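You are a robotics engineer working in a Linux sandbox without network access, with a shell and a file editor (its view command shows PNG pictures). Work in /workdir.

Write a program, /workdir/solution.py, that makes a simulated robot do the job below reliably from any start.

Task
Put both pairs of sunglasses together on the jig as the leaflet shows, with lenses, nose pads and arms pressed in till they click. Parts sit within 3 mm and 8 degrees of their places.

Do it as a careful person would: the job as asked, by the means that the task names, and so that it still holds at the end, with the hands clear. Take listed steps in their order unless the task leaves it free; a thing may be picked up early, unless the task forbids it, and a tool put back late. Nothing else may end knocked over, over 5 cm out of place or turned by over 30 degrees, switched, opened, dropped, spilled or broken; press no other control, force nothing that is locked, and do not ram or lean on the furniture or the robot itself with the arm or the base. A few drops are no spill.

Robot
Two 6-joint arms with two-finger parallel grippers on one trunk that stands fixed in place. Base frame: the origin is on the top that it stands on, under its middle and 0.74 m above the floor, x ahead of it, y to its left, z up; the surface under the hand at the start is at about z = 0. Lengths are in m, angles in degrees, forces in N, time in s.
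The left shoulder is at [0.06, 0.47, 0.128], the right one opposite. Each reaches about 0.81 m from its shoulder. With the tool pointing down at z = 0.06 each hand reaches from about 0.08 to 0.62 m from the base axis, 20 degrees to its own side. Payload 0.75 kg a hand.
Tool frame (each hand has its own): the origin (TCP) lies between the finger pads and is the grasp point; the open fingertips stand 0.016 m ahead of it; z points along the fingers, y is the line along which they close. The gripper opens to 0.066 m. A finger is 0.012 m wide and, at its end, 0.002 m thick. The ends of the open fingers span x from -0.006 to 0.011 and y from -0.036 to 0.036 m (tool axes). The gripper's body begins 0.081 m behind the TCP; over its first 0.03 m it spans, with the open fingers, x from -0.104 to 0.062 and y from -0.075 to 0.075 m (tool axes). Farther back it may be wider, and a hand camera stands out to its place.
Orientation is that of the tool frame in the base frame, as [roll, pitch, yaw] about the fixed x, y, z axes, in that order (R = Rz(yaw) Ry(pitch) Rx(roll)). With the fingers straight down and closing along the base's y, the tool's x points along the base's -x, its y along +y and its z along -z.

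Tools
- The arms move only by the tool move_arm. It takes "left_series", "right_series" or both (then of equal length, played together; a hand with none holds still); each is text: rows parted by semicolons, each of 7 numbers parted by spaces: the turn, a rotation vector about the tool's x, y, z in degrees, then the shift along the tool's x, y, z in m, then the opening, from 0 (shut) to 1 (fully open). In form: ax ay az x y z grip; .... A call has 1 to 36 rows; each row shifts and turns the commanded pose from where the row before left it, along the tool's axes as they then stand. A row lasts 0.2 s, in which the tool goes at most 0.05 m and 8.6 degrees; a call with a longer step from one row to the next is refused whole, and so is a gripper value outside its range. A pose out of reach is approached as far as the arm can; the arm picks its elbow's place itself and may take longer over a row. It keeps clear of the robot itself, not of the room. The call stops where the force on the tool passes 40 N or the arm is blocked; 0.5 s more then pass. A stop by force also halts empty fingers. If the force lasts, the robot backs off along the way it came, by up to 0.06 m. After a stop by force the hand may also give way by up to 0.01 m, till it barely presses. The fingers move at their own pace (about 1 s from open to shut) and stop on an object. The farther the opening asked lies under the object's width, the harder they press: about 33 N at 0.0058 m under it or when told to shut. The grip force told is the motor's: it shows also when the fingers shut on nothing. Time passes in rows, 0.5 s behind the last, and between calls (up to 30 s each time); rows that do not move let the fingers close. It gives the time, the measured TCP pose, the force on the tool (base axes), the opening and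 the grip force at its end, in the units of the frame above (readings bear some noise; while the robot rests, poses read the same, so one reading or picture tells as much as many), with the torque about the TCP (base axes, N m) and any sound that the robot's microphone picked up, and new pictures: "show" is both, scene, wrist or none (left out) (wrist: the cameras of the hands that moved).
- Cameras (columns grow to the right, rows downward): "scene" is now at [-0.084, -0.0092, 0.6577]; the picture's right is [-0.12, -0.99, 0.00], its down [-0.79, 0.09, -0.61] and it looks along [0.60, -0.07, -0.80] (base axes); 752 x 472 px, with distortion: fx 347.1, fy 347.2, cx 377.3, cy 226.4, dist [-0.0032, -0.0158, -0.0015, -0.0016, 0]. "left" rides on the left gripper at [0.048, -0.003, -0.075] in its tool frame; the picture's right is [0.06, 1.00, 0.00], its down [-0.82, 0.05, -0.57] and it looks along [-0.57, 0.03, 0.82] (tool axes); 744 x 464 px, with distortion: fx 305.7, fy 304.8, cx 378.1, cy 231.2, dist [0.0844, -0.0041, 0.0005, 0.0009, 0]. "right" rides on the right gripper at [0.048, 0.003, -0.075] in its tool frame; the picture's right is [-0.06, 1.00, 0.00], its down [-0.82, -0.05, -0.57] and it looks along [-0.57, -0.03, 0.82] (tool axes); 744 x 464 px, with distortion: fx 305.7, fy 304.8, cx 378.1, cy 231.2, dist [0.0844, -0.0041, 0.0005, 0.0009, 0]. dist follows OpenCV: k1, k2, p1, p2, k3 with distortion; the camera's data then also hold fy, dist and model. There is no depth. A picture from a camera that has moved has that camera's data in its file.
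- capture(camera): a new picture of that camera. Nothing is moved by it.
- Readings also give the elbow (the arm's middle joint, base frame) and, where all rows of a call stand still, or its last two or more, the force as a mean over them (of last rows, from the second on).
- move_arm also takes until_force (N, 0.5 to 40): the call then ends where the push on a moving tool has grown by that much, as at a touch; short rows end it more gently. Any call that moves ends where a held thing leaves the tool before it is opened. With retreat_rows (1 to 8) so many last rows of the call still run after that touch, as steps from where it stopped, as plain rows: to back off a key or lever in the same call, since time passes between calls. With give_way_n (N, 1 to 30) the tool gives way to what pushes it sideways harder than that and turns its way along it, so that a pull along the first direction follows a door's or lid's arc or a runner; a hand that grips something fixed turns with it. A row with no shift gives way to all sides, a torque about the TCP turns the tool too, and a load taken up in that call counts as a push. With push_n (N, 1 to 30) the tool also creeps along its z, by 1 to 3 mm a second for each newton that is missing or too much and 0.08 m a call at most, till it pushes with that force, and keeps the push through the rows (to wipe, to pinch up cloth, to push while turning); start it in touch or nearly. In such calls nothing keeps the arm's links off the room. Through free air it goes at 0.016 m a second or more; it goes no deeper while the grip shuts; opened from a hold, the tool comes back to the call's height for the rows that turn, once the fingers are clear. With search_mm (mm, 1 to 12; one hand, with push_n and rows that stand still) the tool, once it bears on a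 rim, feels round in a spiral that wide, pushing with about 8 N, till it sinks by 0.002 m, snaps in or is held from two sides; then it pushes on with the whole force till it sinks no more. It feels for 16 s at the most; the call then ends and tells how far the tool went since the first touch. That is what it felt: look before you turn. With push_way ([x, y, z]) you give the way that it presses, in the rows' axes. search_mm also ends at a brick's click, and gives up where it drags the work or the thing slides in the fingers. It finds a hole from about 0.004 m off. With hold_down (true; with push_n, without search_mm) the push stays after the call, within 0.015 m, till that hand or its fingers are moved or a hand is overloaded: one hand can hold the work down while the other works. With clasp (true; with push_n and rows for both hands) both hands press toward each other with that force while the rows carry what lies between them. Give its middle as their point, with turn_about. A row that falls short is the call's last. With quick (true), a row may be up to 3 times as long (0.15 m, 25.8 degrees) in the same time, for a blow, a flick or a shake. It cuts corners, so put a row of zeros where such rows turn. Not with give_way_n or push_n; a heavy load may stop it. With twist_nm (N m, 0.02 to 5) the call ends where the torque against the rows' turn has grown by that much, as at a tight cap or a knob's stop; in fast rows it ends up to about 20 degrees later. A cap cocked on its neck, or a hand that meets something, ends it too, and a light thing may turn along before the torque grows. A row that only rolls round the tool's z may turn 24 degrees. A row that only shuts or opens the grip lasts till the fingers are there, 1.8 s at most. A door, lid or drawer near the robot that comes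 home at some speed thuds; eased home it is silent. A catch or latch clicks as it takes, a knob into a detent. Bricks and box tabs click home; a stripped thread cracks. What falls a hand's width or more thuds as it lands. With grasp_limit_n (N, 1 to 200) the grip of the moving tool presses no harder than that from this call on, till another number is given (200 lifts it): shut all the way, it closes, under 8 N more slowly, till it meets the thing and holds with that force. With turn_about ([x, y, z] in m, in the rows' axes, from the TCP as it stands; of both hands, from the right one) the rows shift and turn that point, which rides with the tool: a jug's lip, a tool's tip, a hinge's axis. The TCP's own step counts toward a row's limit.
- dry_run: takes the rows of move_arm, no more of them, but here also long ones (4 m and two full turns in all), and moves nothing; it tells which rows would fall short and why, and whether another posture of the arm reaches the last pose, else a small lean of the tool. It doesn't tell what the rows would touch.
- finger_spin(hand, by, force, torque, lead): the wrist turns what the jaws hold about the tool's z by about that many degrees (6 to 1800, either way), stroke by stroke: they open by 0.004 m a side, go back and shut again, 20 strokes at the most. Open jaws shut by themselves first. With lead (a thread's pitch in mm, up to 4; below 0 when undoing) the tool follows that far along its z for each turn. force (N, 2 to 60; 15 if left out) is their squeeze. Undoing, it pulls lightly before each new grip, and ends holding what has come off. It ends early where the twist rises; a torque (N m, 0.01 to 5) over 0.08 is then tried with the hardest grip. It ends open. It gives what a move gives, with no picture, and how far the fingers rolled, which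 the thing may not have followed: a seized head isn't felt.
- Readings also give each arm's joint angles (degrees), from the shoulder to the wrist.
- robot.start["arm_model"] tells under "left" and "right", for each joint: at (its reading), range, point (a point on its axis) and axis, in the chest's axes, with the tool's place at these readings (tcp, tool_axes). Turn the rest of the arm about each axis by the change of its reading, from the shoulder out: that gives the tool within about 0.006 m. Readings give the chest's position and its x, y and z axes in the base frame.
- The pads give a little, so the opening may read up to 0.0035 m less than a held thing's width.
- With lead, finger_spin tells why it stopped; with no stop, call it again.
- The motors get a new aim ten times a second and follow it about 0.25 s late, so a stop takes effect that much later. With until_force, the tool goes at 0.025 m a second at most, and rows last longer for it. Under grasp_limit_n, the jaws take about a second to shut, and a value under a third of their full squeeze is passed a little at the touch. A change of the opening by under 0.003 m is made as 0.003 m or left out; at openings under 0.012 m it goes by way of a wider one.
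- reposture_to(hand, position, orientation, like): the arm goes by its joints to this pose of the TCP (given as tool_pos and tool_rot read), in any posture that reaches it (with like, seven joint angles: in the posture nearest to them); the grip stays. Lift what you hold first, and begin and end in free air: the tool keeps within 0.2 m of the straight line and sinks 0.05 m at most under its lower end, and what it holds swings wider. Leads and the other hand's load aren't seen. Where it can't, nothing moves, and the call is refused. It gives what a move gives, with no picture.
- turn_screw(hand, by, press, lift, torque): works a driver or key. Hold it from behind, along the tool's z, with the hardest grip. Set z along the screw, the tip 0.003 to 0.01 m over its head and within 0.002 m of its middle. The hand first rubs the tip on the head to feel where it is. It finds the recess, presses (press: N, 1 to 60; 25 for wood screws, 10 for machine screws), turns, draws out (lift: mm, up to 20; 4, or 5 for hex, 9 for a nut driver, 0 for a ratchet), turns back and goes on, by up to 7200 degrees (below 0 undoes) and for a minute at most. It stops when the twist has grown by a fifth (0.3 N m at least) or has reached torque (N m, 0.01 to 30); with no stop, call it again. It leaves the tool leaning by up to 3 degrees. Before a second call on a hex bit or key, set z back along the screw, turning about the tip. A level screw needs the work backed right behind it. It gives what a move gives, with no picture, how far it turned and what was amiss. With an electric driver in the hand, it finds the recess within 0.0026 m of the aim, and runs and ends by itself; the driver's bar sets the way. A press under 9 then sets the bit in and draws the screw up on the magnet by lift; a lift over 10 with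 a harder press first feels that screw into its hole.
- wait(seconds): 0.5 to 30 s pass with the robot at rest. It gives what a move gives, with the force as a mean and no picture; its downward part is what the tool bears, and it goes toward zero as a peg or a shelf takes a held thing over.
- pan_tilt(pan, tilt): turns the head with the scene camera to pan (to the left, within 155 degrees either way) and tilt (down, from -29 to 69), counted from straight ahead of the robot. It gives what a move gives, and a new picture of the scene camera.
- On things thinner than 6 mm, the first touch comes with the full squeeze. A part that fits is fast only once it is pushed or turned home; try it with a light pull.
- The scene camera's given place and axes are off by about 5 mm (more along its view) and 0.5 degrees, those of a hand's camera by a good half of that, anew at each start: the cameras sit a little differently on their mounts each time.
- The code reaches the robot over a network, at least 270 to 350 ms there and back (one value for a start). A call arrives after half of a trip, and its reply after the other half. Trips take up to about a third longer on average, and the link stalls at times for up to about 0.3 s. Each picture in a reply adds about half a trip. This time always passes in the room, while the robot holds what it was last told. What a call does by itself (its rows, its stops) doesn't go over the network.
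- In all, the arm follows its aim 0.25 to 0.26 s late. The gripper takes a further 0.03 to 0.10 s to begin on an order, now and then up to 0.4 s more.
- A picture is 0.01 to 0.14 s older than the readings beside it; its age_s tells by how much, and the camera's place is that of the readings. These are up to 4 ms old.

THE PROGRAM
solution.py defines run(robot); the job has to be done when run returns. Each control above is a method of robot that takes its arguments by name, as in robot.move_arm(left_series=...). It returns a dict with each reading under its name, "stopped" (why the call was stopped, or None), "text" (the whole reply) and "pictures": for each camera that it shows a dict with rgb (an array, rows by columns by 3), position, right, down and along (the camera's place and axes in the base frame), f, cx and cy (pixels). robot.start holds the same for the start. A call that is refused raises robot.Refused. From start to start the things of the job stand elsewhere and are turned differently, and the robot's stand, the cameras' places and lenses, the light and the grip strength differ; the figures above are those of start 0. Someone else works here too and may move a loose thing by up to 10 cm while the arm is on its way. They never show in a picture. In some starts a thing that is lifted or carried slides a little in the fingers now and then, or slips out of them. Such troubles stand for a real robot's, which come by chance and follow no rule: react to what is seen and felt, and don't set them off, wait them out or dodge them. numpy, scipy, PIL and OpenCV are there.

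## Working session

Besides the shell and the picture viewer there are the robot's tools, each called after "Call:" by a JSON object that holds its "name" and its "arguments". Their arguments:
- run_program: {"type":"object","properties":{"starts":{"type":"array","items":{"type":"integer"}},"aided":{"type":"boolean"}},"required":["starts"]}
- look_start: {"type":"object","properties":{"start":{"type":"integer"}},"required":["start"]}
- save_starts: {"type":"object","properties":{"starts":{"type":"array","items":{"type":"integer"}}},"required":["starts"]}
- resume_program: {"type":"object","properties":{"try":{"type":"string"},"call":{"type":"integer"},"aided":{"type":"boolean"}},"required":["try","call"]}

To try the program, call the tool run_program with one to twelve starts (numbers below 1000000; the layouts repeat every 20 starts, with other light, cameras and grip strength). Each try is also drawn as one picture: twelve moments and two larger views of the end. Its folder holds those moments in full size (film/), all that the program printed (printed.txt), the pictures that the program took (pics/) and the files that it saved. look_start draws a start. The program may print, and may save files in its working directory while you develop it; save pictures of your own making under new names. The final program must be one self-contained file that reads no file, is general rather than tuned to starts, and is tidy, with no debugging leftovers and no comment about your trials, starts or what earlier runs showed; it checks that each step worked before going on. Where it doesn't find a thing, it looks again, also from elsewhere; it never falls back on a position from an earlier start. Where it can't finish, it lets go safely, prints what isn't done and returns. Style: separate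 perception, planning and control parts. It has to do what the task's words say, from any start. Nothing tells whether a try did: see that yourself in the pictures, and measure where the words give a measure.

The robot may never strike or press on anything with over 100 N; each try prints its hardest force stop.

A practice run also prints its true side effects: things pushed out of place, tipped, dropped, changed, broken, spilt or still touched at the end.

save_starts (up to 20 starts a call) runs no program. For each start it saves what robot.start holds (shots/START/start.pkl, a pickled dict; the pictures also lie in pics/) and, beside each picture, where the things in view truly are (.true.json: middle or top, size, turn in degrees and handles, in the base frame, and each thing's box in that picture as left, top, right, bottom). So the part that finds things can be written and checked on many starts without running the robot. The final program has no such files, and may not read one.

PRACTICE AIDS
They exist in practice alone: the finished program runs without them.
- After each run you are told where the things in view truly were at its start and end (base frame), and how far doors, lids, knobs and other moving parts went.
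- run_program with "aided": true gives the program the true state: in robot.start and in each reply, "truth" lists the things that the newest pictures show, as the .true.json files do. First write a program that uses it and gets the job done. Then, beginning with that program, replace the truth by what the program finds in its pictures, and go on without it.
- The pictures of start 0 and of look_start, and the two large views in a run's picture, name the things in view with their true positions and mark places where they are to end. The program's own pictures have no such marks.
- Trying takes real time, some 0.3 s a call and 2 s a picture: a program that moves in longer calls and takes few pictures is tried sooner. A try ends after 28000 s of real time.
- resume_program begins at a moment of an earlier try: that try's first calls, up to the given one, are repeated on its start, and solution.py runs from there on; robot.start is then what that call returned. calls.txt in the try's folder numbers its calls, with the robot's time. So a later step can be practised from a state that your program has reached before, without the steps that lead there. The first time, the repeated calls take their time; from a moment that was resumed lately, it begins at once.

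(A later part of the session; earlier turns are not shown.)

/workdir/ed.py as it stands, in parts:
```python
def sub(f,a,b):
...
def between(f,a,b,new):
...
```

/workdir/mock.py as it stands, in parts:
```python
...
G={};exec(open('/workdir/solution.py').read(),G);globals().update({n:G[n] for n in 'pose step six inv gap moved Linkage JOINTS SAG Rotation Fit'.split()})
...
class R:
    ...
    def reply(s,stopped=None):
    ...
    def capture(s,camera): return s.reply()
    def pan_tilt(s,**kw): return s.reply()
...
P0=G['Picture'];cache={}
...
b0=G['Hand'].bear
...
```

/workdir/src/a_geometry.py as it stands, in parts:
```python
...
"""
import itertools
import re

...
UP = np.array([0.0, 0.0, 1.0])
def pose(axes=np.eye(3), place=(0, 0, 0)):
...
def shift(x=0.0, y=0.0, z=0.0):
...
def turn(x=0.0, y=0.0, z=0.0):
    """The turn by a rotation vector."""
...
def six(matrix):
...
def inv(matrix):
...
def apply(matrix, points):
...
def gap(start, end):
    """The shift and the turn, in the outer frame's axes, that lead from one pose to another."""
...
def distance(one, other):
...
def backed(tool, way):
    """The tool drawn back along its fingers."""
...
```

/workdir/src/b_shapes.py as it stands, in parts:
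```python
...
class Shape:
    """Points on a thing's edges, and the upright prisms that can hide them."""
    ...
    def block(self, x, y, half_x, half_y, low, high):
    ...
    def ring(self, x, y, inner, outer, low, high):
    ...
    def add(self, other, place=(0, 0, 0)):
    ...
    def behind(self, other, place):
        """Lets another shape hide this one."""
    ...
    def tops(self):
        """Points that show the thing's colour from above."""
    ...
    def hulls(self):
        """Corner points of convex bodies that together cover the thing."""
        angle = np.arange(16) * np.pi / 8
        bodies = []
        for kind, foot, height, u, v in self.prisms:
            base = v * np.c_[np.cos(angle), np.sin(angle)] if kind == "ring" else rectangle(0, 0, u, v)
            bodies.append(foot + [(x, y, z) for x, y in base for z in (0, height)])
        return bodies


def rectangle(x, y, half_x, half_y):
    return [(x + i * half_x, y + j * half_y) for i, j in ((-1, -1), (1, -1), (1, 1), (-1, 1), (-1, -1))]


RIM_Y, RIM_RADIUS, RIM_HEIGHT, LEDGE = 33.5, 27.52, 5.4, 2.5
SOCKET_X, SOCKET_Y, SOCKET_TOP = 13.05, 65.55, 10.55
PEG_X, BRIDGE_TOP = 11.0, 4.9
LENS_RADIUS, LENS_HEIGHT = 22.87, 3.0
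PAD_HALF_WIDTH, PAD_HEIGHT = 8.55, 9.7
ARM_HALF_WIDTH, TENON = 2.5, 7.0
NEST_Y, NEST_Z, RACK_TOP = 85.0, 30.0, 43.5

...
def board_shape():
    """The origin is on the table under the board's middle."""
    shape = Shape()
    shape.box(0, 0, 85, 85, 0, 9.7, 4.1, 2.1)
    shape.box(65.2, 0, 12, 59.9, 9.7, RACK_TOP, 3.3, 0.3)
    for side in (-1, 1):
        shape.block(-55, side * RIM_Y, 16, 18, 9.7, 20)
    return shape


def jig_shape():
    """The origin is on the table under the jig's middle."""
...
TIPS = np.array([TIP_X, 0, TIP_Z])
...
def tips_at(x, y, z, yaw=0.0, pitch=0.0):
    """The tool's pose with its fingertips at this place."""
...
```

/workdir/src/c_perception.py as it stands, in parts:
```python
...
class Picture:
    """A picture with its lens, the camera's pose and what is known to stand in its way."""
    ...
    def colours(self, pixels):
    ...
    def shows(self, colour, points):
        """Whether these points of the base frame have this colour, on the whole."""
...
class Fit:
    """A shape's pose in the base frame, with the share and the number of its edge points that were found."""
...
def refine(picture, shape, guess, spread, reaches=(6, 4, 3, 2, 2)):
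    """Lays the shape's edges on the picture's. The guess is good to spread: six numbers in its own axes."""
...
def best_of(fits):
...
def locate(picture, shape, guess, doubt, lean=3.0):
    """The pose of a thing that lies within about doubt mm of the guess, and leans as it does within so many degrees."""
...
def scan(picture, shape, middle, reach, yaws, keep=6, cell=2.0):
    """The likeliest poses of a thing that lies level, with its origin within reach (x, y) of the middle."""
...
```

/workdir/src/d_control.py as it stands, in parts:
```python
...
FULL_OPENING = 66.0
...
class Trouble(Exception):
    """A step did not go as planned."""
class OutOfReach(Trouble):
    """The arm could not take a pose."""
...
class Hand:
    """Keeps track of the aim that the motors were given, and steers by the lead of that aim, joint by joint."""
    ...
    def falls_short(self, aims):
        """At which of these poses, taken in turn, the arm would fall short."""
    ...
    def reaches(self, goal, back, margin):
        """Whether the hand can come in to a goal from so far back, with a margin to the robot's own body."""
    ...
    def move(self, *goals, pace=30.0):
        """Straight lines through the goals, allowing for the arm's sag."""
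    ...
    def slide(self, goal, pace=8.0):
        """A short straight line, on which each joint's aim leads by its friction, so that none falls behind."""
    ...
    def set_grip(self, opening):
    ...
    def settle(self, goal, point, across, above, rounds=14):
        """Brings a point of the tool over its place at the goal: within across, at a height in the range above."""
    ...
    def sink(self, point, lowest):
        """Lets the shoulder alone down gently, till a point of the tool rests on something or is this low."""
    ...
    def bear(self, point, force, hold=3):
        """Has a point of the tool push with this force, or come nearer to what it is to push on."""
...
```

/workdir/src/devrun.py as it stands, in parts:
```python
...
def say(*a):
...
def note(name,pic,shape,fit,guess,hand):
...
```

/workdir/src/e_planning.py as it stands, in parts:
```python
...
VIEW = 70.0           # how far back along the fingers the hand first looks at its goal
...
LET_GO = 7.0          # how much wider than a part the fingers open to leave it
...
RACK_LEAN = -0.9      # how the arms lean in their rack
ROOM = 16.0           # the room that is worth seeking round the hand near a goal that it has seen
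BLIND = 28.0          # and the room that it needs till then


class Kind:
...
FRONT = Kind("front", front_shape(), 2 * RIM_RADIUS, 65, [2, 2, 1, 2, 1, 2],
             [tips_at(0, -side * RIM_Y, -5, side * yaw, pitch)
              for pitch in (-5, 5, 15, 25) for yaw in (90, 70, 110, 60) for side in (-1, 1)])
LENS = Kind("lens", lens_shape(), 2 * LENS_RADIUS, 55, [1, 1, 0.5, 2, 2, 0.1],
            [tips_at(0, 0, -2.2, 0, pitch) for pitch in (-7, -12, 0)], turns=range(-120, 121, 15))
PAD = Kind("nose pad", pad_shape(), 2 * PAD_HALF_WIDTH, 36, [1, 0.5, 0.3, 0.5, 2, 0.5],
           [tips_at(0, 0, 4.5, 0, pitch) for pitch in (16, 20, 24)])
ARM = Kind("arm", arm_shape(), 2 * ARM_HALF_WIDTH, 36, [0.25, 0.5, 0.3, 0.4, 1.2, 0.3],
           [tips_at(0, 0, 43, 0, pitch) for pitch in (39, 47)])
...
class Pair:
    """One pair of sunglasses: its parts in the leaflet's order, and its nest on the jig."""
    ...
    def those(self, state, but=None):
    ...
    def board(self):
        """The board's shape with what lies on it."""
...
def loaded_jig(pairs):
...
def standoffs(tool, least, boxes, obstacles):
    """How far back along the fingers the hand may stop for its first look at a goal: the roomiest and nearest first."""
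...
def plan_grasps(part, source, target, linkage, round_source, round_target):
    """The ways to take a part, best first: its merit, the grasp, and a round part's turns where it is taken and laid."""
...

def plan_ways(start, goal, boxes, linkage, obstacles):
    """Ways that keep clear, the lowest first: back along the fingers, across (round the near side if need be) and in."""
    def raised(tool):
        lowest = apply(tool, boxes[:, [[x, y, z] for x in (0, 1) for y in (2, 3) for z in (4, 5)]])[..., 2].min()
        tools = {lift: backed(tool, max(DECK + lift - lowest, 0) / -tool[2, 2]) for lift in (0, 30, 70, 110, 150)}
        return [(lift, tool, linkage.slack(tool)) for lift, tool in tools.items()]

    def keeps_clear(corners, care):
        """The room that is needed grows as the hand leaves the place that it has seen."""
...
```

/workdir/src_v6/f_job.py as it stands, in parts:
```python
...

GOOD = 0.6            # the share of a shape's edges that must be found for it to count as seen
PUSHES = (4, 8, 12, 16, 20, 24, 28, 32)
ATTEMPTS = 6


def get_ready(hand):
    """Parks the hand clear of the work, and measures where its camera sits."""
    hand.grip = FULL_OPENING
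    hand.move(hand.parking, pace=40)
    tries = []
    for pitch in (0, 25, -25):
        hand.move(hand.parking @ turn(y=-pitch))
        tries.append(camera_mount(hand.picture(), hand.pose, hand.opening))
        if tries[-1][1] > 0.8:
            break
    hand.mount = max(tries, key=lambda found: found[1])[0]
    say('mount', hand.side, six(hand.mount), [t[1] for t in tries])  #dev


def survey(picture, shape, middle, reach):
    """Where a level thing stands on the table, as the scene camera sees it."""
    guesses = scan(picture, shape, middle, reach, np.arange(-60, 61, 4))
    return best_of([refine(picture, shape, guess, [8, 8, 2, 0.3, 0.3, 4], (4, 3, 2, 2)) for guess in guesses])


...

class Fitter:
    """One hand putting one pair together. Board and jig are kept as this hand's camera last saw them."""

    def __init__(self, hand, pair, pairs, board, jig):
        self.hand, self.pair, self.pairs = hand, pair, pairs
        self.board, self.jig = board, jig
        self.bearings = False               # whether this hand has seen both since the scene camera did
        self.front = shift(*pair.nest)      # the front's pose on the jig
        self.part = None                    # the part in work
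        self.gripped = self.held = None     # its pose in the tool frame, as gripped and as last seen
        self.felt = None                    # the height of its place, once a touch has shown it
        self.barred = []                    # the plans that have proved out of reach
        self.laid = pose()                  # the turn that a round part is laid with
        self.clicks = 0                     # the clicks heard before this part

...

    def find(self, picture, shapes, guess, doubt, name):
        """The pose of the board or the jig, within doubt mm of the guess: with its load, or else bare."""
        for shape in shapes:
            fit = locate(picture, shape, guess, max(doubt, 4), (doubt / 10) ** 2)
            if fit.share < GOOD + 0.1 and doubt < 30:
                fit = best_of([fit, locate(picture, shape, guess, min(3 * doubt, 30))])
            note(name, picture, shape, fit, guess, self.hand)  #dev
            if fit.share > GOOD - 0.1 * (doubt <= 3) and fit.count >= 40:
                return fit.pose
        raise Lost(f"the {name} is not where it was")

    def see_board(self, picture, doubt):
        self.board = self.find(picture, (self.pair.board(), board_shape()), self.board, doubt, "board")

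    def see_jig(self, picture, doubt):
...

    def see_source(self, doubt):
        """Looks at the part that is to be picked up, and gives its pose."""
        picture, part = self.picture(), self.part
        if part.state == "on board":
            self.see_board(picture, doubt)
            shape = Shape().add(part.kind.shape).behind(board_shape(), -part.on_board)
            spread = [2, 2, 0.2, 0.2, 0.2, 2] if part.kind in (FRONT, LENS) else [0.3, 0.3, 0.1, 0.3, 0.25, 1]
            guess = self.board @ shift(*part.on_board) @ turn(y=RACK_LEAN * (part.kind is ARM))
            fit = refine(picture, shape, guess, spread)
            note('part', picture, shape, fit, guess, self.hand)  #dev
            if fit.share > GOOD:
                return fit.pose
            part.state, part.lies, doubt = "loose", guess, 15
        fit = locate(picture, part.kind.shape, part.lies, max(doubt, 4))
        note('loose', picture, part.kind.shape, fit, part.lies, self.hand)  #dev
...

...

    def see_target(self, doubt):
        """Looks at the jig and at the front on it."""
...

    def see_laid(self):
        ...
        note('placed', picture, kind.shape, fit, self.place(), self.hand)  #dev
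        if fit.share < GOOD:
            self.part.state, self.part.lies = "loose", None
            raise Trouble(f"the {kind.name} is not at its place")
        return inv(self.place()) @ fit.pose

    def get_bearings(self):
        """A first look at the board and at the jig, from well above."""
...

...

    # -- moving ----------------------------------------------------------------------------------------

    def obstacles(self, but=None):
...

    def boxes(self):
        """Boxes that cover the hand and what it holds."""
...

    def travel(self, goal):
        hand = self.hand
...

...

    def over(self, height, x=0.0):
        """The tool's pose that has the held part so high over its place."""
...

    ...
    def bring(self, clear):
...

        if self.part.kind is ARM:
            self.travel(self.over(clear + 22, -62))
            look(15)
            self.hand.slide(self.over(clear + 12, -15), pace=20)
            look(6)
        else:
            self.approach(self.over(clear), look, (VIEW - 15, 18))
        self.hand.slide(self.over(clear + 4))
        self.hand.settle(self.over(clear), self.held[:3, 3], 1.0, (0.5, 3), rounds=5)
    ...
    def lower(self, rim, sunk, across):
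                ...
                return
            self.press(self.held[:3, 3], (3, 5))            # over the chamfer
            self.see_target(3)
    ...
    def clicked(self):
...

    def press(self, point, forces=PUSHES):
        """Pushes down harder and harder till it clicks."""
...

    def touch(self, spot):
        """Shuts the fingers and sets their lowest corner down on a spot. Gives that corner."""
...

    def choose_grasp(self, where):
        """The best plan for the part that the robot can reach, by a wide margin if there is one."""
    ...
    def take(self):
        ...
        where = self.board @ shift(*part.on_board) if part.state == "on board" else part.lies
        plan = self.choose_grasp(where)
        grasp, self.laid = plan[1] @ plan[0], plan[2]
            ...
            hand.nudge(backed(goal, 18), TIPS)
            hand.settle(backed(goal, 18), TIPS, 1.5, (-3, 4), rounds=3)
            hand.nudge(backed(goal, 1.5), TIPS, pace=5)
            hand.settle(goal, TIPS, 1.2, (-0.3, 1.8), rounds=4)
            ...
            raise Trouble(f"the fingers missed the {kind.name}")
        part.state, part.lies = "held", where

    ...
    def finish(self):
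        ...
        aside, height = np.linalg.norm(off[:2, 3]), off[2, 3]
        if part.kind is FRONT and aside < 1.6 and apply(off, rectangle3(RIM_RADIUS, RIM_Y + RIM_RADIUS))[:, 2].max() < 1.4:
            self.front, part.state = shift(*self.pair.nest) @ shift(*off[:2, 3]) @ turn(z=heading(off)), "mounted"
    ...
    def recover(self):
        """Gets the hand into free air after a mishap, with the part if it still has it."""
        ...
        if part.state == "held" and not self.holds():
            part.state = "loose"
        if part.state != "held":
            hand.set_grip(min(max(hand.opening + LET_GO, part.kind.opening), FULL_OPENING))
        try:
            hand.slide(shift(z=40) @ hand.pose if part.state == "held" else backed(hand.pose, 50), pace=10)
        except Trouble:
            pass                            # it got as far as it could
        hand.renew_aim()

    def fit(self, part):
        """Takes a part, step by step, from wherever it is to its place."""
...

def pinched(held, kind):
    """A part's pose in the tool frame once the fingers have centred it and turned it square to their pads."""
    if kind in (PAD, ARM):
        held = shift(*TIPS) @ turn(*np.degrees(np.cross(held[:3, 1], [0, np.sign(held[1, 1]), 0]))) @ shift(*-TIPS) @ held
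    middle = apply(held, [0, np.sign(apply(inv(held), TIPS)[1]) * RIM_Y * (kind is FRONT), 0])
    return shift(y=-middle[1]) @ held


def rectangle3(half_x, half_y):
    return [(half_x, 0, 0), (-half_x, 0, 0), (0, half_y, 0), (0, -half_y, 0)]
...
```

```bash
cd /workdir && cat src/devrun.py mock.py mk.sh ed.py rep.py sec.sh; cat off.py | head -80
```

```text
import pickle
np.set_printoptions(precision=2,suppress=True,linewidth=170)
def say(*a):
    with open('dev.txt','a') as f: print(*a,file=f)
def extra(h):
    keys=('stops so far','stopped in','time_s','left_','right_','chest','head','left j','right j')
    return [l for l in h.reply['text'].split('\n') if not l.startswith(keys)]
LOG=[]
def note(name,pic,shape,fit,guess,hand):
    n=getattr(pic,'n',None)
    if n is None: n=pic.n=note.n=getattr(note,'n',0)+1
    say('  %3d %-6s %.2f %3d'%(n,name,fit.share,fit.count),six(inv(guess)@fit.pose))
    LOG.append(dict(n=n,name=name,shape=dict(shape.__dict__),pose=fit.pose,guess=guess,cam=pic.pose,blinds=list(pic.blinds),side=hand.side,tool=hand.pose,opening=hand.opening,time=hand.reply['time_s'],key=int(pic.rgb[::7,::7].astype(int).sum()),truth=hand.reply.get('truth')))
    with open('log.pkl','ab') as f: pickle.dump(LOG[-1],f)
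def trace(h):
    if hasattr(h,'aim'):
        with open('trace.pkl','ab') as f: pickle.dump(dict(t=h.reply['time_s'],side=h.side,aim=h.aim,pose=h.pose,joints=h.joints,force=h.force,moment=h.reply[h.side+'_moment'],rest=h.rest.copy(),lead=h.lead_now(),strain=h.strain(),opening=h.opening),f)
def truth(r,name):
    return [(t.get('name'),np.round(1000*np.array(t.get('middle',t.get('centre',t.get('top',[0,0,0])))),1)) for t in r.get('truth',[]) if name in t.get('name','')]
def restore(robot,run,n,index,held=False,rest=None):
    import glob
    L=[]
    with open(glob.glob(f'/workdir/runs/{run}*')[0]+'/log.pkl','rb') as f:
        while 1:
            try: L.append(pickle.load(f))
            except EOFError: break
    L=[e for e in L if e['n']<=n];side=L[-1]['side']
    last=lambda name:[e for e in L if e['name']==name and e['side']==side][-1]
    h=Hand(robot,side);h.mount=inv(L[-1]['tool'])@L[-1]['cam']
    pairs=[Pair("tortoiseshell","green","orange",1),Pair("coral","blue","white",-1)];parts=pairs[0].parts+pairs[1].parts
    for p in parts[:index]: p.state='mounted'
    F=Fitter(h,pairs[index//6],pairs,last('board')['pose'],last('jig')['pose']);F.part=parts[index]
    if index%6: F.front=inv(F.jig)@last('front')['pose']
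    if held: e=last('held');F.held=F.gripped=inv(e['tool'])@e['pose'];F.part.state='held';h.grip=0
    if rest is not None: h.rest[1:3]=rest
    F.bearings=True;h.renew_aim()
    return F
VERBOSE=0
"""Smoke test: a perfect arm, perception that returns its guess, and random faults (argument 2)."""
import sys,os,pickle,random,numpy as np
k=int(sys.argv[1]);FAULT=float(sys.argv[2]) if len(sys.argv)>2 else 0;random.seed(int(sys.argv[3]) if len(sys.argv)>3 else 0)
os.makedirs('/tmp/mock',exist_ok=True);os.chdir('/tmp/mock');os.system('rm -f *')
G={};exec(open('/workdir/solution.py').read(),G);globals().update({n:G[n] for n in 'pose step six inv gap moved Linkage JOINTS SAG Rotation Fit'.split()})
st=pickle.load(open(f'/workdir/shots/{k}/start.pkl','rb'))
class R:
    class Refused(Exception): pass
    start=st
    def __init__(s):
        s.L={d:Linkage(st,d) for d in('left','right')};s.j={d:s.L[d].at.copy() for d in s.L};s.aim={d:s.L[d].tool for d in s.L};s.w={d:66. for d in s.L};s.t=0;s.n=0;s.heard=''
    def go(s,d):
        j=s.j[d]+SAG
        for _ in range(20):
            T,J=s.L[d].follow(j);c=np.linalg.solve(J,gap(T,s.aim[d]));j=j+c/max(abs(c).max()/10,1)
            if abs(c).max()<.01:break
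        s.j[d]=j-SAG
    def reply(s,stopped=None):
        r=dict(st,stopped=stopped,text=s.heard,time_s=round(s.t,1));s.n+=1;s.heard=''
        for d in s.L:
            T=s.L[d].follow(s.j[d])[0];r[d+'_tool_pos']=T[:3,3]/1000;r[d+'_tool_rot']=Rotation.from_matrix(T[:3,:3]).as_euler('xyz',degrees=True);r[d+'_width']=s.w[d]/1000;r[d+'_joint angles']=np.insert(s.j[d],2,0);r[d+'_contact_force']=[0,0,0]
        return r
    def move_arm(s,show=None,**kw):
        for d in s.L:
            if d+'_series' in kw:
                rows=[list(map(float,x.split())) for x in kw[d+'_series'].split(';')];assert len(rows)<=36
                for x in rows:
                    assert np.linalg.norm(x[:3])<8.6 and np.linalg.norm(x[3:6])<.05 and 0<=x[6]<=1,x
                    s.aim[d]=s.aim[d]@step(np.r_[1000*np.array(x[3:6]),x[:3]]);s.w[d]=66*x[6];s.t+=.2;s.go(d)
        s.t+=.9
        return s.reply('mock stop' if random.random()<FAULT/10 else None)
    def dry_run(s,**kw): return dict(text='every row is in reach')
    def capture(s,camera): return s.reply()
    def pan_tilt(s,**kw): return s.reply()
    def wait(s,seconds): return s.reply()
    def reposture_to(s,hand,position,orientation,like):
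        s.aim[hand]=pose(Rotation.from_euler('xyz',orientation,degrees=True).as_matrix(),1000*np.array(position));s.go(hand);return s.reply()
r=R();real={n:G[n] for n in('refine','locate')}
fit=lambda g:Fit(g,.2,20) if random.random()<FAULT else Fit(g,.95,200)
G['refine']=lambda p,sh,g,*a,**k:real['refine'](p,sh,g,*a,**k) if p.size[0]==752 else fit(g)
G['locate']=lambda p,sh,g,*a,**k:Fit(g,.2,20) if a==(14,) and random.random()>FAULT else fit(g@G['shift'](*(np.random.randn(2)*3*(random.random()<3*FAULT)))) if len(sh.points)<170 else fit(g)
G['in_fingers']=lambda p,sh,tool,held,sp:[fit(tool@held)]*2
G['camera_mount']=lambda p,t,o:(step([48,0,-75,-26.5,-28.7,90.5]),1.)
G['note']=lambda *a:None;G['trace']=lambda *a:None
P0=G['Picture'];cache={}
def Pic(d):
    import copy
    if id(d) not in cache: cache[id(d)]=P0(d)
    p=copy.copy(cache[id(d)]);p.blinds=[];return p
G['Picture']=Pic
G['Fitter'].holds=lambda s:random.random()>FAULT/3
b0=G['Hand'].bear
def bear(s,point,force,hold=3):
    if np.linalg.norm(force)>10 and random.random()>5*FAULT: r.heard='heard: snap'
    return b0(s,point,force,hold)
G['Hand'].bear=bear
G['run'](r);print('calls',r.n,'time',round(r.t))
cd /workdir/src && cat a_geometry.py b_shapes.py c_perception.py d_control.py e_planning.py f_job.py devrun.py ${1:-/dev/null} > ../solution.py
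def sub(f,a,b):
    f='/workdir/src/'+f if '/' not in f else f
    s=open(f).read();assert s.count(a)==1,(f,a,s.count(a));open(f,'w').write(s.replace(a,b))
def between(f,a,b,new):
    f='/workdir/src/'+f
    s=open(f).read();i=s.index(a);j=s.index(b,i+1) if b else len(s);open(f,'w').write(s[:i]+new+s[j:])
import sys,glob,re
# brief report of runs
W=int(sys.argv[2]) if len(sys.argv)>2 else 260
for d in sorted(glob.glob(f'runs/{sys.argv[1]}*')):
    T=open(d+'/dev.txt').read().split('\n');out=[];cur=None
    for l in T:
        if l.startswith('=='): w=l.split();cur=[w[1][0]+'-'+w[2]+'@'+w[-1].split('.')[0]];out.append(cur)
        elif cur is None: continue
        elif l.startswith('   off ') and 'seen' not in l: cur.append('o('+','.join('%.1f'%float(x) for x in re.findall(r'-?[\d.]+',l[7:]))+')')
        elif l.startswith('   push'): last=l.split()[1]
        elif l.startswith('!!'): cur.append('snap' if l.endswith("None ['heard: snap']") else '!'+l[3:90])
        elif l.startswith('   ->') and 'held' not in l: cur.append(l.split()[1])
        elif 'SLID' in l: 
            v=[float(x) for x in re.findall(r'-?[\d.]+(?:e-?\d+)?',l[l.index('['):])];cur.append('S(%.1f,%.0f)'%(sum(x*x for x in v[:3])**.5,sum(x*x for x in v[3:])**.5))
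        elif l[:1].isalpha(): cur.append("<"+l.split(': ')[-1][:40]+">")
        elif 'round' in l: cur.append('R')
    print(d)
    for c in out:
        t=" ".join(c)
        if not re.fullmatch(r'\S+ (S\S+ )*(o\S+ )?(laid )?(snap )?mounted',t): print("  ",t[:W])
awk -v t="$3" '/^==/{p=($NF+0>=t && $NF+0<t+1)} p' runs/$1_start$2/dev.txt
for _f in ['a_geometry','b_shapes','c_perception','dev']: exec(open(f'/workdir/src/{_f}.py').read())
import time,glob,sys,os
from mont import mont
def pk(f):
    d,w=pickle.load(open(f,'rb'));p=Picture.__new__(Picture);p.__dict__.update(d)
    p.smooth=cv2.GaussianBlur(p.rgb.astype(np.float32),(0,0),0.7);p.size=np.array(p.rgb.shape[1::-1]);p.directions=edge_directions(p.smooth)
    return p,w
def logof(run):
    d=glob.glob(f'/workdir/runs/{run}*')[0];L=[]
    with open(d+'/log.pkl','rb') as f:
        while 1:
            try: L.append(pickle.load(f))
            except EOFError: break
    kf=d+'/keys.pkl'
    if not os.path.exists(kf): pickle.dump({int(cv2.imread(f)[::7,::7].astype(int).sum()):f for f in glob.glob(d+'/pics/*.png')},open(kf,'wb'))
    K=pickle.load(open(kf,'rb'))
    for e in L: e['file']=K.get(e['key']);s=Shape();s.__dict__.update(e['shape']);e['shape']=s
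    return L
def picof(e):
    p=load(e['file']);p.pose=e['cam'];p.blinds=list(e['blinds']);return p
def show(run,ns,out='pics/a.png',cols=3,k=1,crop=None,gamma=.8,dots=True):
    L=logof(run);ims=[]
    for n in ns:
        es=[e for e in L if e['n']==n];p=picof(es[0]);im=cv2.resize((255*(p.rgb[...,::-1]/255.)**gamma).astype(np.uint8),None,fx=k,fy=k,interpolation=cv2.INTER_CUBIC)
        for e in es*dots:
            p.blinds=e['blinds'];c=inv(p.pose)@e['pose'];P,T=visible(p,e['shape'],c)
            col={'board':(0,255,0),'jig':(0,255,0),'held':(0,255,255),'placed':(255,0,255)}.get(e['name'],(255,255,0))
            for u in p.pixels(apply(c,P)): cv2.circle(im,tuple(int(v) for v in np.round(((u+.5)*k-.5)*16)),10,col,-1,cv2.LINE_AA,4)
        im=im[::-1,::-1]
        if crop: im=im[int(crop[1]*k):int(crop[3]*k),int(crop[0]*k):int(crop[2]*k)]
        im=np.ascontiguousarray(im);cv2.putText(im,str(n),(3,16),0,.6,(0,255,255),2);ims.append(im)
    mont(ims,out,cols,1,False)

def traceof(run):
    d=glob.glob(f'/workdir/runs/{run}*')[0];L=[]
    with open(d+'/trace.pkl','rb') as f:
        while 1:
            try: L.append(pickle.load(f))
            except EOFError: break
    return L

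def hitmap(run,n,name='jig',idx=0,k=1,gamma=.6):
    L=logof(run);e=[e for e in L if e['n']==n and e['name']==name][idx];p=picof(e);c=inv(p.pose)@e['pose']
    P,T=visible(p,e['shape'],c);px,nr=edge_pixels(p,P,T,c);o,w=nearest_edges(p,px,nr,2)
    im=cv2.resize((255*(p.rgb[...,::-1]/255.)**gamma).astype(np.uint8),None,fx=k,fy=k,interpolation=cv2.INTER_CUBIC)
    for u,oo,ww in zip(px,o,w):
        col=(255,128,0) if ww==0 else (0,255,0) if abs(oo)<.9 else (0,0,255)
        cv2.circle(im,tuple(int(v) for v in np.round(((u+.5)*k-.5)*16)),14,col,-1,cv2.LINE_AA,4)
    im=np.ascontiguousarray(im[::-1,::-1]);cv2.putText(im,'%s %d'%(run,n),(3,16),0,.6,(0,255,255),2);return im
```

```bash
cd /workdir && cat > /tmp/e1.py <<'EOF'
from ed import *
F='f_job.py'
between(F,'GOOD = 0.6','def get_ready','''GOOD = 0.6            # the share of a shape's edges that must be found for it to count as seen
PUSHES = (4, 8, 12, 16, 20, 24, 28, 32)
STEPS = 24            # how many steps, failed ones included, one part may take


class Moved(Trouble):
    """The board or the jig is not where it was last seen."""


class Hopeless(Exception):
    """Nothing is left to try."""


''')
between(F,'def survey','class Fitter','''def scene_pictures(robot, x, y):
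    """Pictures from the head: as it stands, and then turned to look at a place in several ways."""
    yield Picture(robot.capture(camera="scene")["pictures"]["scene"])
    pan = float(np.degrees(np.arctan2(y, x)))
    for pan, down in ((pan / 2, 55), (pan, 45), (pan, 65)):
        yield Picture(robot.pan_tilt(pan=pan, tilt=down)["pictures"]["scene"])


def find_on_table(robot, shape, x, y, reach, name):
    """Where the jig or a board stands, within reach of a place, and the picture that shows it."""
    for picture in scene_pictures(robot, x, y):
        guesses = scan(picture, shape, (x, y, 0), (reach, reach), np.arange(-60, 61, 4))
        fit = best_of([refine(picture, shape, guess, [8, 8, 2, 0.3, 0.3, 4], (4, 3, 2, 2)) for guess in guesses])
        say(' ', name, '%.2f' % fit.share, six(fit.pose))  #dev
        if fit.share > GOOD - 0.05:
            return fit.pose, picture
    raise Hopeless(f"the {name} is nowhere to be seen")


def likeness(pair, board, picture):
    """How many of the parts on a board have this pair's colours."""
    return sum(picture.shows(part.colour, apply(board, part.kind.shape.tops() + part.on_board)) for part in pair.parts)


''')
sub(F,"        self.barred = []                    # the plans that have proved out of reach\n","        self.barred = []                    # the plans that have proved out of reach\n        self.misled = []                    # the places where it was looked for in vain\n")
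between(F,'    def find(self','    def see_board','''    def find(self, picture, shapes, guess, doubt, name):
        """The pose of the board or the jig, within doubt mm of the guess: with its load, or else bare."""
        fit = Fit(guess)
        for shape in shapes:
            if fit.share < GOOD - 0.05:
                fit = best_of([fit, locate(picture, shape, guess, max(doubt, 4), (doubt / 10) ** 2)])
                if fit.share < GOOD + 0.1 and doubt < 30:
                    fit = best_of([fit, locate(picture, shape, guess, min(3 * doubt, 30))])
                note(name, picture, shape, fit, guess, self.hand)  #dev
        if fit.share < GOOD - 0.1 or fit.count < 40:
            raise Moved(f"the {name} is not where it was")
        return fit.pose

''')
between(F,'    def see_source','    def see_target','''    def see_surroundings(self, picture, doubt):
        """Sees the board and the jig anew, if they are near a loose part."""
        for see, thing, size in ((self.see_board, self.board, (150, 150)), (self.see_jig, self.jig, (115, 235))):
            if (np.abs(apply(inv(thing), self.part.lies[:3, 3])[:2]) < size).all():
                with contextlib.suppress(Moved):
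                    see(picture, doubt)

    def is_the_part(self, picture, fit):
        """Whether a fit shows the part in work, and not its twin or something of its shape."""
        part = self.part
        twins = [self.whereabouts(other) for other in self.pair.parts if other.kind is part.kind and other is not part]
        return (fit.share > GOOD and all(np.linalg.norm(gap(twin, fit.pose)[:2]) > 20 for twin in twins)
                and (part.kind is ARM or picture.shows(part.colour, apply(fit.pose, part.kind.shape.tops()))))

    def see_source(self, doubt):
        """Looks at the part that is to be picked up, and gives its pose."""
        picture, part = self.picture(), self.part
        if part.state == "on board":
            self.see_board(picture, doubt)
            shape = Shape().add(part.kind.shape).behind(board_shape(), -part.on_board)
            spread = [2, 2, 0.2, 0.2, 0.2, 2] if part.kind in (FRONT, LENS) else [0.3, 0.3, 0.1, 0.3, 0.25, 1]
            guess = self.whereabouts(part) @ turn(y=RACK_LEAN * (part.kind is ARM))
            fit = refine(picture, shape, guess, spread)
            note('part', picture, shape, fit, guess, self.hand)  #dev
            if fit.share > GOOD:
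                return fit.pose
            part.state, part.lies, doubt = "loose", guess, 15
        elif doubt >= 15:
            self.see_surroundings(picture, doubt)
        fit = locate(picture, part.kind.shape, part.lies, max(doubt, 4))
        note('loose', picture, part.kind.shape, fit, part.lies, self.hand)  #dev
        if not self.is_the_part(picture, fit):
            part.state = "lost"
            self.misled.append(part.lies)
            raise Trouble(f"the {part.kind.name} is not where it was")
        part.lies = fit.pose
        return fit.pose

    def spot(self, picture, x, y, reach):
        """Searches a picture for the lost part, within reach of a place, and tells whether it shows."""
        part, shape = self.part, self.part.kind.shape
        yaws = [0] if part.kind is LENS else np.arange(-180, 180, 6)
        guesses = [guess for level in (-5, 10, 25)
                   for guess in scan(picture, shape, (x, y, self.board[2, 3] + level), (reach, reach), yaws)
                   if picture.shows(part.colour, apply(guess, shape.tops()))]
        fits = [fit for fit in (locate(picture, shape, guess, 12) for guess in guesses) if self.is_the_part(picture, fit)]
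        fresh = [fit for fit in fits if all(distance(fit.pose, place) > 20 for place in self.misled)]
        note('spot', picture, shape, best_of(fresh or fits or [Fit(part.lies)]), part.lies, self.hand)  #dev
        if fits:
            part.state, part.lies = "loose", best_of(fresh or fits).pose
        return bool(fits)

    def whereabouts(self, part):
        """Where a part of this pair is taken to be."""
        if part.state == "on board":
            return self.board @ shift(*part.on_board)
        return self.jig @ self.front @ shift(*part.on_front) if part.state in ("laid", "mounted") else part.lies

    def place(self):
        """The pose that the part is to have."""
        return self.jig @ self.front @ shift(*self.part.on_front)

''')
sub(F,'''        if fit.share < GOOD:
            self.part.state, self.part.lies = "loose", None
''','''        if fit.share < GOOD:
            self.part.state, self.part.lies = "lost", self.place()
''')
between(F,'    def get_bearings','    # -- moving','''    def view(self, place, height):
        """Takes the hand to where it looks down on a place, and gives its picture."""
        self.travel(*[place @ tips_at(x, 0, height + z) for z in (0, 40, 80) for x in (-45, -10, -90)])
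        return self.picture()

    def get_bearings(self):
        """A first look at the jig and at the board, from well above."""
        self.see_jig(self.view(self.jig @ shift(y=self.pair.nest[1]), 130), 30)
        if self.pair.those("on board"):
            self.see_board(self.view(self.board, 190), 30)
        self.bearings = True

    def look_round(self):
        """Finds the jig and the board anew with the scene camera."""
        robot, self.bearings = self.hand.robot, False
        self.travel(self.hand.parking)
        self.jig, _ = find_on_table(robot, loaded_jig(self.pairs), *self.jig[:2, 3], 140, "jig")
        with contextlib.suppress(Hopeless):                 # parts that lie askew can hide too much of it
            self.board, _ = find_on_table(robot, self.pair.board(), *self.board[:2, 3], 140, "board")

''')
between(F,'    def travel(self','    def over(self','''    def travel(self, *goals):
        """Goes to the first of these poses that there is a way to, and gives its number."""
        hand = self.hand
        for number, goal in enumerate(goals):
            for corners in itertools.islice(plan_ways(hand.pose, goal, self.boxes(), hand.linkage, self.obstacles()), 40):
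                short = hand.falls_short(corners)
                if not short:
                    hand.move(*corners)
                    return number
                if short == [len(corners) - 1] and goal is not goals[-1]:
                    break
        raise OutOfReach("there is no way to a pose")

    def stand_off(self, goal, least):
        """Goes to where the hand can first look at a goal, and gives how far back along the fingers that is."""
        ways = standoffs(goal, least, self.boxes(), self.obstacles())
        return ways[self.travel(*[backed(goal, way) for way in ways])]

    def approach(self, goal, look, ways):
        """Comes in along the fingers to a goal, with a look from each of these distances; a look gives the goal anew."""
        first = self.stand_off(goal, ways[0])
        goal = look(15)
        for way in ways if first > ways[0] + 30 else ways[1:]:
            self.hand.slide(backed(goal, way), pace=25)
            goal = look(6)
        return goal

''')
between(F,'        if self.part.kind is ARM:\n            self.travel(self.over','        else:\n            self.approach','''        if self.part.kind is ARM:
            self.travel(*[self.over(clear + 22, x) for x in (-62, -50, -38)])
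            look(15)
            self.hand.slide(self.over(clear + 16, -22), pace=20)
            look(6)
            self.hand.slide(self.over(clear + 10))
            look(4)
''')
sub(F,"self.press(self.held[:3, 3], (3, 5))            # over the chamfer","self.press(self.held[:3, 3], (3, 5), rim + 4)           # over the chamfer")
between(F,'    def press(self','    def touch','''    def press(self, point, forces=PUSHES, give=7.0):
        """Pushes down harder and harder till it clicks, unless the hand goes farther than the part can give."""
        start = apply(self.hand.pose, point)
        for force in forces:
            if not self.clicked():
                if np.linalg.norm(apply(self.hand.pose, point) - start) > give:
                    raise Trouble(f"the {self.part.kind.name} gives way")
                self.hand.bear(point, -force * UP)
                say('   push', force, apply(inv(self.place()) @ self.hand.pose, point), self.hand.force)  #dev

''')
between(F,'    def choose_grasp','        plan = self.choose_grasp','''    def hunt(self):
        """Looks for a lost part: from the hand round where it was last known, and then from the head."""
        part, last = self.part, self.part.lies[:2, 3]
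        self.hand.grip = FULL_OPENING
        for x, y in last + [(0, 0), (0, 130), (0, -130), (-120, 0), (120, 0)]:
            with contextlib.suppress(OutOfReach):
                if self.spot(self.view(shift(x, y, self.board[2, 3]), 190), x, y, 150):
                    break
        else:
            self.travel(self.hand.parking)
            if not any(self.spot(picture, *last, 350) for picture in scene_pictures(self.hand.robot, *last)):
                raise Hopeless(f"the {part.kind.name} is nowhere to be seen")
        self.stand_off(shift(*part.lies[:3, 3]) @ tips_at(-15, 0, 0), VIEW + 20)
        self.see_source(20)

    def choose_grasp(self, where):
        """The best plan for the part that the robot can reach, with a margin to its own body if there is one."""
        hand, part = self.hand, self.part
        round_source = round_target = self.obstacles(part)
        if part.state == "loose":
            things = np.vstack([apply(self.board, self.pair.board().surface()), apply(self.jig, loaded_jig(self.pairs).surface())])
            near = things[np.linalg.norm(things - where[:3, 3], axis=1) < 110]
            round_source = np.vstack([round_target, near[apply(inv(where), near)[:, 2] > 2]])
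        plans = [(worth, plan) for worth, plan in plan_grasps(part, where, self.place(), hand.linkage, round_source, round_target)
                 if worth > LEAST_MERIT and not any(np.allclose(plan, barred) for barred in self.barred)]
        options = sorted(itertools.product(plans[:30], (20, 10, 0)), key=lambda option: -option[0][0] - option[1] / 4)
        for (worth, (grasp, taken, laid)), margin in options:
            if hand.reaches(where @ taken @ grasp, VIEW, margin) and hand.reaches(self.place() @ laid @ grasp, VIEW, margin):
                say('   margin', margin, 'merit %.1f' % worth, six(taken @ grasp))  #dev
                return grasp, taken, laid
        raise Hopeless(f"the {part.kind.name} cannot be reached")

    def take(self):
        """Shuts the fingers on the part where it is."""
        hand, part, kind = self.hand, self.part, self.part.kind
        where = self.whereabouts(part)
''')
sub(F,'''            hand.settle(backed(goal, 18), TIPS, 1.5, (-3, 4), rounds=3)
''','''            if hand.settle(backed(goal, 18), TIPS, 1.5, (-3, 4), rounds=6) > 3:
                raise Trouble(f"the hand does not come to rest over the {kind.name}")
''')
sub(F,'''apply(off, rectangle3(RIM_RADIUS, RIM_Y + RIM_RADIUS))[:, 2].max() < 1.4:''','''apply(off, FRONT_ENDS)[:, 2].max() < 1.4:''')
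sub(F,'''            part.state = "loose"
        if part.state != "held":''','''            part.state, part.lies = "lost", hand.pose @ self.held
        if part.state != "held":''')
sub(F,'''        try:
            hand.slide(shift(z=40) @ hand.pose if part.state == "held" else backed(hand.pose, 50), pace=10)
        except Trouble:
            pass                            # it got as far as it could
''','''        with contextlib.suppress(Trouble):
            hand.slide(shift(z=40) @ hand.pose if part.state == "held" else backed(hand.pose, 50), pace=10)
''')
between(F,'    def fit(self',None,'''    def put_back(self):
        """Sets a part that could not be fitted down at its place on the board."""
        hand, part = self.hand, self.part

        def look(doubt):
            self.see_board(self.picture(), doubt)
            return self.board @ shift(*part.on_board + (RACK_TOP if part.kind is ARM else 5) * UP) @ self.taken @ inv(self.held)

        hand.slide(self.approach(self.picked_with, look, (VIEW, 20)))
        hand.sink(self.held[:3, 3], apply(self.board, part.on_board)[2])
        part.state, part.lies = "loose", hand.pose @ self.held
        hand.set_grip(part.kind.width + LET_GO)
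        hand.slide(backed(hand.pose, 50))

    def fit(self, part):
        """Takes a part, step by step, from wherever it is to its place."""
        self.part, self.barred, self.misled = part, [], []
        say('==', self.pair.name, part.kind.name, part.on_front, self.hand.reply['time_s'])  #dev
        steps = {"on board": self.pick, "loose": self.pick, "lost": self.hunt, "held": self.lay, "laid": self.finish}
        trouble = None
        troubles = 0  #dev
        for _ in range(STEPS):
            if troubles > 4: break  #dev
            try:
                if trouble:
                    self.recover()
                if isinstance(trouble, Moved):
                    self.look_round()
                trouble = None
                if part.state == "mounted":
                    return
                if not self.bearings:
                    self.get_bearings()
                steps[part.state]()
                say('   ->', part.state, self.hand.reply['time_s'])  #dev
            except Trouble as mishap:
                say(f"{self.pair.name} {part.kind.name}: {mishap}")  #dev
                troubles += 1  #dev
                trouble = mishap
        raise Hopeless(f"the {part.kind.name} could not be fitted")

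    def give_up(self):
        """Frees the hand of a part that it cannot fit."""
        for _ in range(3):
            with contextlib.suppress(Trouble):
                self.recover()
                if self.part.state == "held":
                    self.put_back()
                return

    def park(self):
        for _ in range(3):
            with contextlib.suppress(Trouble):
                return self.travel(self.hand.parking)
            with contextlib.suppress(Trouble):
                self.recover()

    def build(self):
        """Fits the parts in their order. One that cannot be fitted is left out, but without the front there is no pair."""
        for part in self.pair.parts:
            try:
                self.fit(part)
            except Hopeless as reason:
                print(f"The {self.pair.name} pair: {reason}.")
                self.give_up()
                if part.kind is FRONT or part.state == "held":
                    break
        self.park()


def run(robot):
    pairs = [Pair("tortoiseshell", "green", "orange", 1), Pair("coral", "blue", "white", -1)]
    hands = [Hand(robot, "left"), Hand(robot, "right")]
    try:
        for hand in hands:
            get_ready(hand)
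        jig, _ = find_on_table(robot, jig_shape(), 300, 0, 240, "jig")
        boards = [find_on_table(robot, pairs[0].board(), 300, y, 270, "board") for y in (330, -330)]
        sides = max(((0, 1), (1, 0)), key=lambda sides: sum(likeness(pair, *boards[side]) for pair, side in zip(pairs, sides)))
        say('  likeness', [[likeness(pair, *board) for board in boards] for pair in pairs])  #dev
        for pair, side in zip(pairs, sides):
            Fitter(hands[side], pair, pairs, boards[side][0], jig).build()
    except (Trouble, Hopeless) as reason:
        print(f"Stopped: {reason}.")
    left = [f"{pair.name} {part.kind.name}" for pair in pairs for part in pair.parts if part.state != "mounted"]
    print("Not done: " + ", ".join(left) if left else "Both pairs are put together.")
''')
# small moves to other parts
sub('a_geometry.py','import itertools\n','import contextlib\nimport itertools\n')
sub('b_shapes.py','NEST_Y, NEST_Z, RACK_TOP','FRONT_ENDS = [(RIM_RADIUS, 0, 0), (-RIM_RADIUS, 0, 0), (0, RIM_Y + RIM_RADIUS, 0), (0, -RIM_Y - RIM_RADIUS, 0)]\nNEST_Y, NEST_Z, RACK_TOP')
sub('b_shapes.py','''        return bodies


''','''        return bodies

    def surface(self):
        """Points all over the thing."""
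        rings = [apply(shift(*foot + height * UP), v * np.c_[np.cos(angle), np.sin(angle), 0 * angle])
                 for kind, foot, height, u, v in self.prisms if kind == "ring" for angle in [np.arange(24) * np.pi / 12]]
        blocks = [foot + [(x, y, height) for x in np.linspace(-u, u, int(u / 2) + 2) for y in np.linspace(-v, v, int(v / 2) + 2)]
                  for kind, foot, height, u, v in self.prisms if kind == "block"]
        return np.vstack([self.points[::2], *rings, *blocks])


''')
sub('b_shapes.py','''        shape.block(-55, side * RIM_Y, 16, 18, 9.7, 20)
''','''        shape.block(-55, side * RIM_Y, 16, 18, 9.7, 20)
        shape.ring(8.1, side * 50, -1, 13, 9.7, 21.6)
    shape.block(13.1, 0, 5, 7, 9.7, 19.9)
''')
sub('e_planning.py',"BLIND = 28.0          # and the room that it needs till then\n","BLIND = 28.0          # and the room that it needs till then\nLEAST_MERIT = -12.0   # a grasp with less has no room for the fingers\n")
sub('e_planning.py','def plan_ways','''def pinched(held, kind):
    """A part's pose in the tool frame once the fingers have centred it and turned it square to their pads."""
    if kind in (PAD, ARM):
        held = shift(*TIPS) @ turn(*np.degrees(np.cross(held[:3, 1], [0, np.sign(held[1, 1]), 0]))) @ shift(*-TIPS) @ held
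    middle = apply(held, [0, np.sign(apply(inv(held), TIPS)[1]) * RIM_Y * (kind is FRONT), 0])
    return shift(y=-middle[1]) @ held


def plan_ways''')
EOF
PYTHONPATH=/workdir python /tmp/e1.py && grep -n "taken\|picked_with" src/f_job.py
```

```text
172:        """Where a part of this pair is taken to be."""
410:        for (worth, (grasp, taken, laid)), margin in options:
411:            if hand.reaches(where @ taken @ grasp, VIEW, margin) and hand.reaches(self.place() @ laid @ grasp, VIEW, margin):
412:                say('   margin', margin, 'merit %.1f' % worth, six(taken @ grasp))  #dev
413:                return grasp, taken, laid
546:            return self.board @ shift(*part.on_board + (RACK_TOP if part.kind is ARM else 5) * UP) @ self.taken @ inv(self.held)
548:        hand.slide(self.approach(self.picked_with, look, (VIEW, 20)))
```

```bash
cd /workdir && cat > /tmp/e2.py <<'EOF'
from ed import *
F='f_job.py'
between(F,'    def put_back','    def fit(self','''    def put_back(self):
        """Sets a part that could not be fitted down where it was taken from."""
        hand, part, point = self.hand, self.part, self.held[:3, 3]
        above = shift(z=RACK_TOP if part.kind is ARM else 8) @ part.lies @ inv(self.held)
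        self.travel(shift(z=15) @ above)
        hand.settle(above, point, 1.0, (-2, 2))
        hand.sink(point, part.lies[2, 3])
        part.state = "loose"
        hand.set_grip(part.kind.width + LET_GO)
        hand.slide(backed(hand.pose, 50))

''')
sub(F,'part.state, part.lies = "held", where','part.state, part.lies = "held", hand.pose @ self.held')
sub('/workdir/mock.py',"G['Picture']=Pic\n","G['Picture']=Pic\nsh0=P0.shows;P0.shows=lambda s,c,p:sh0(s,c,p) if s.size[0]==752 else random.random()>FAULT\nsc0=G['scan'];G['scan']=lambda p,sh,m,*a,**k:sc0(p,sh,m,*a,**k) if p.size[0]==752 else [G['shift'](*m)]\n")
EOF
PYTHONPATH=/workdir python /tmp/e2.py && sh mk.sh && time python mock.py 2 && tail -5 /tmp/mock/dev.txt && head -12 /tmp/mock/dev.txt
```

```text
The tortoiseshell pair: the lens could not be fitted.
The tortoiseshell pair: the lens could not be fitted.
The tortoiseshell pair: the nose pad could not be fitted.
The tortoiseshell pair: the arm could not be fitted.
The tortoiseshell pair: the arm could not be fitted.
The coral pair: the lens could not be fitted.
The coral pair: the lens could not be fitted.
The coral pair: the nose pad could not be fitted.
The coral pair: the arm could not be fitted.
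The coral pair: the arm could not be fitted.
Not done: tortoiseshell lens, tortoiseshell lens, tortoiseshell nose pad, tortoiseshell arm, tortoiseshell arm, coral lens, coral lens, coral nose pad, coral arm, coral arm
calls 3509 time 5892
   sink [50.34 45.72 41.12 36.54 31.98 27.43 22.91 18.41 13.93  9.47  5.04  0.64 -3.74]
!! 5886.4 None ['']
!! 5889.3 None ['']
   slide [2.08 1.55 3.9 ] [-0.15  0.56  0.  ]
!! 5892.4 None ['']
!! 2.3 None ['']
!! 3.4 None ['']
!! 4.7 None ['']
mount left [ 48.    0.  -75.  -26.5 -28.7  90.5] [1.0]
!! 7.8 None ['']
!! 8.9 None ['']
!! 10.2 None ['']
mount right [ 48.    0.  -75.  -26.5 -28.7  90.5] [1.0]
  jig 0.69 [351.92   4.79  -0.02  -0.17   0.04   0.39]
  board 0.74 [334.26 302.74  -4.44  -0.32  -0.85  -3.44]
  board 0.78 [ 303.68 -311.53   -1.     -0.29   -0.58   -6.94]
  likeness [[np.int64(6), np.int64(2)], [np.int64(0), np.int64(6)]]
real	0m35.540s
user	0m34.905s
sys	0m0.335s
```

```bash
cd /workdir && python - <<'EOF'
from ed import *
sub('/workdir/mock.py',"    return b0(s,point,force,hold)","    return b0(s,point,force*(random.random()<FAULT/3),hold)")
sub('/workdir/mock.py',"r=dict(st,stopped=stopped,text=s.heard,","r=dict(st,stopped=stopped,text=s.heard or 'time_s',")
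EOF
(python mock.py 2 &  sleep 1; wait); (python mock.py 9 0.05 1; python mock.py 4 0.1 2; python mock.py 12 0.2 3) 2>&1 | tail -40
```

```text
Both pairs are put together.
calls 1378 time 2394
Both pairs are put together.
calls 1632 time 2807
The tortoiseshell pair: the nose pad could not be fitted.
The tortoiseshell pair: the arm could not be fitted.
The coral pair: the front cannot be reached.
Not done: tortoiseshell nose pad, tortoiseshell arm, coral front, coral lens, coral lens, coral nose pad, coral arm, coral arm
calls 1067 time 1819
The tortoiseshell pair: the front could not be fitted.
The coral pair: the front could not be fitted.
Not done: tortoiseshell front, tortoiseshell lens, tortoiseshell lens, tortoiseshell nose pad, tortoiseshell arm, tortoiseshell arm, coral front, coral lens, coral lens, coral nose pad, coral arm, coral arm
calls 207 time 356
```

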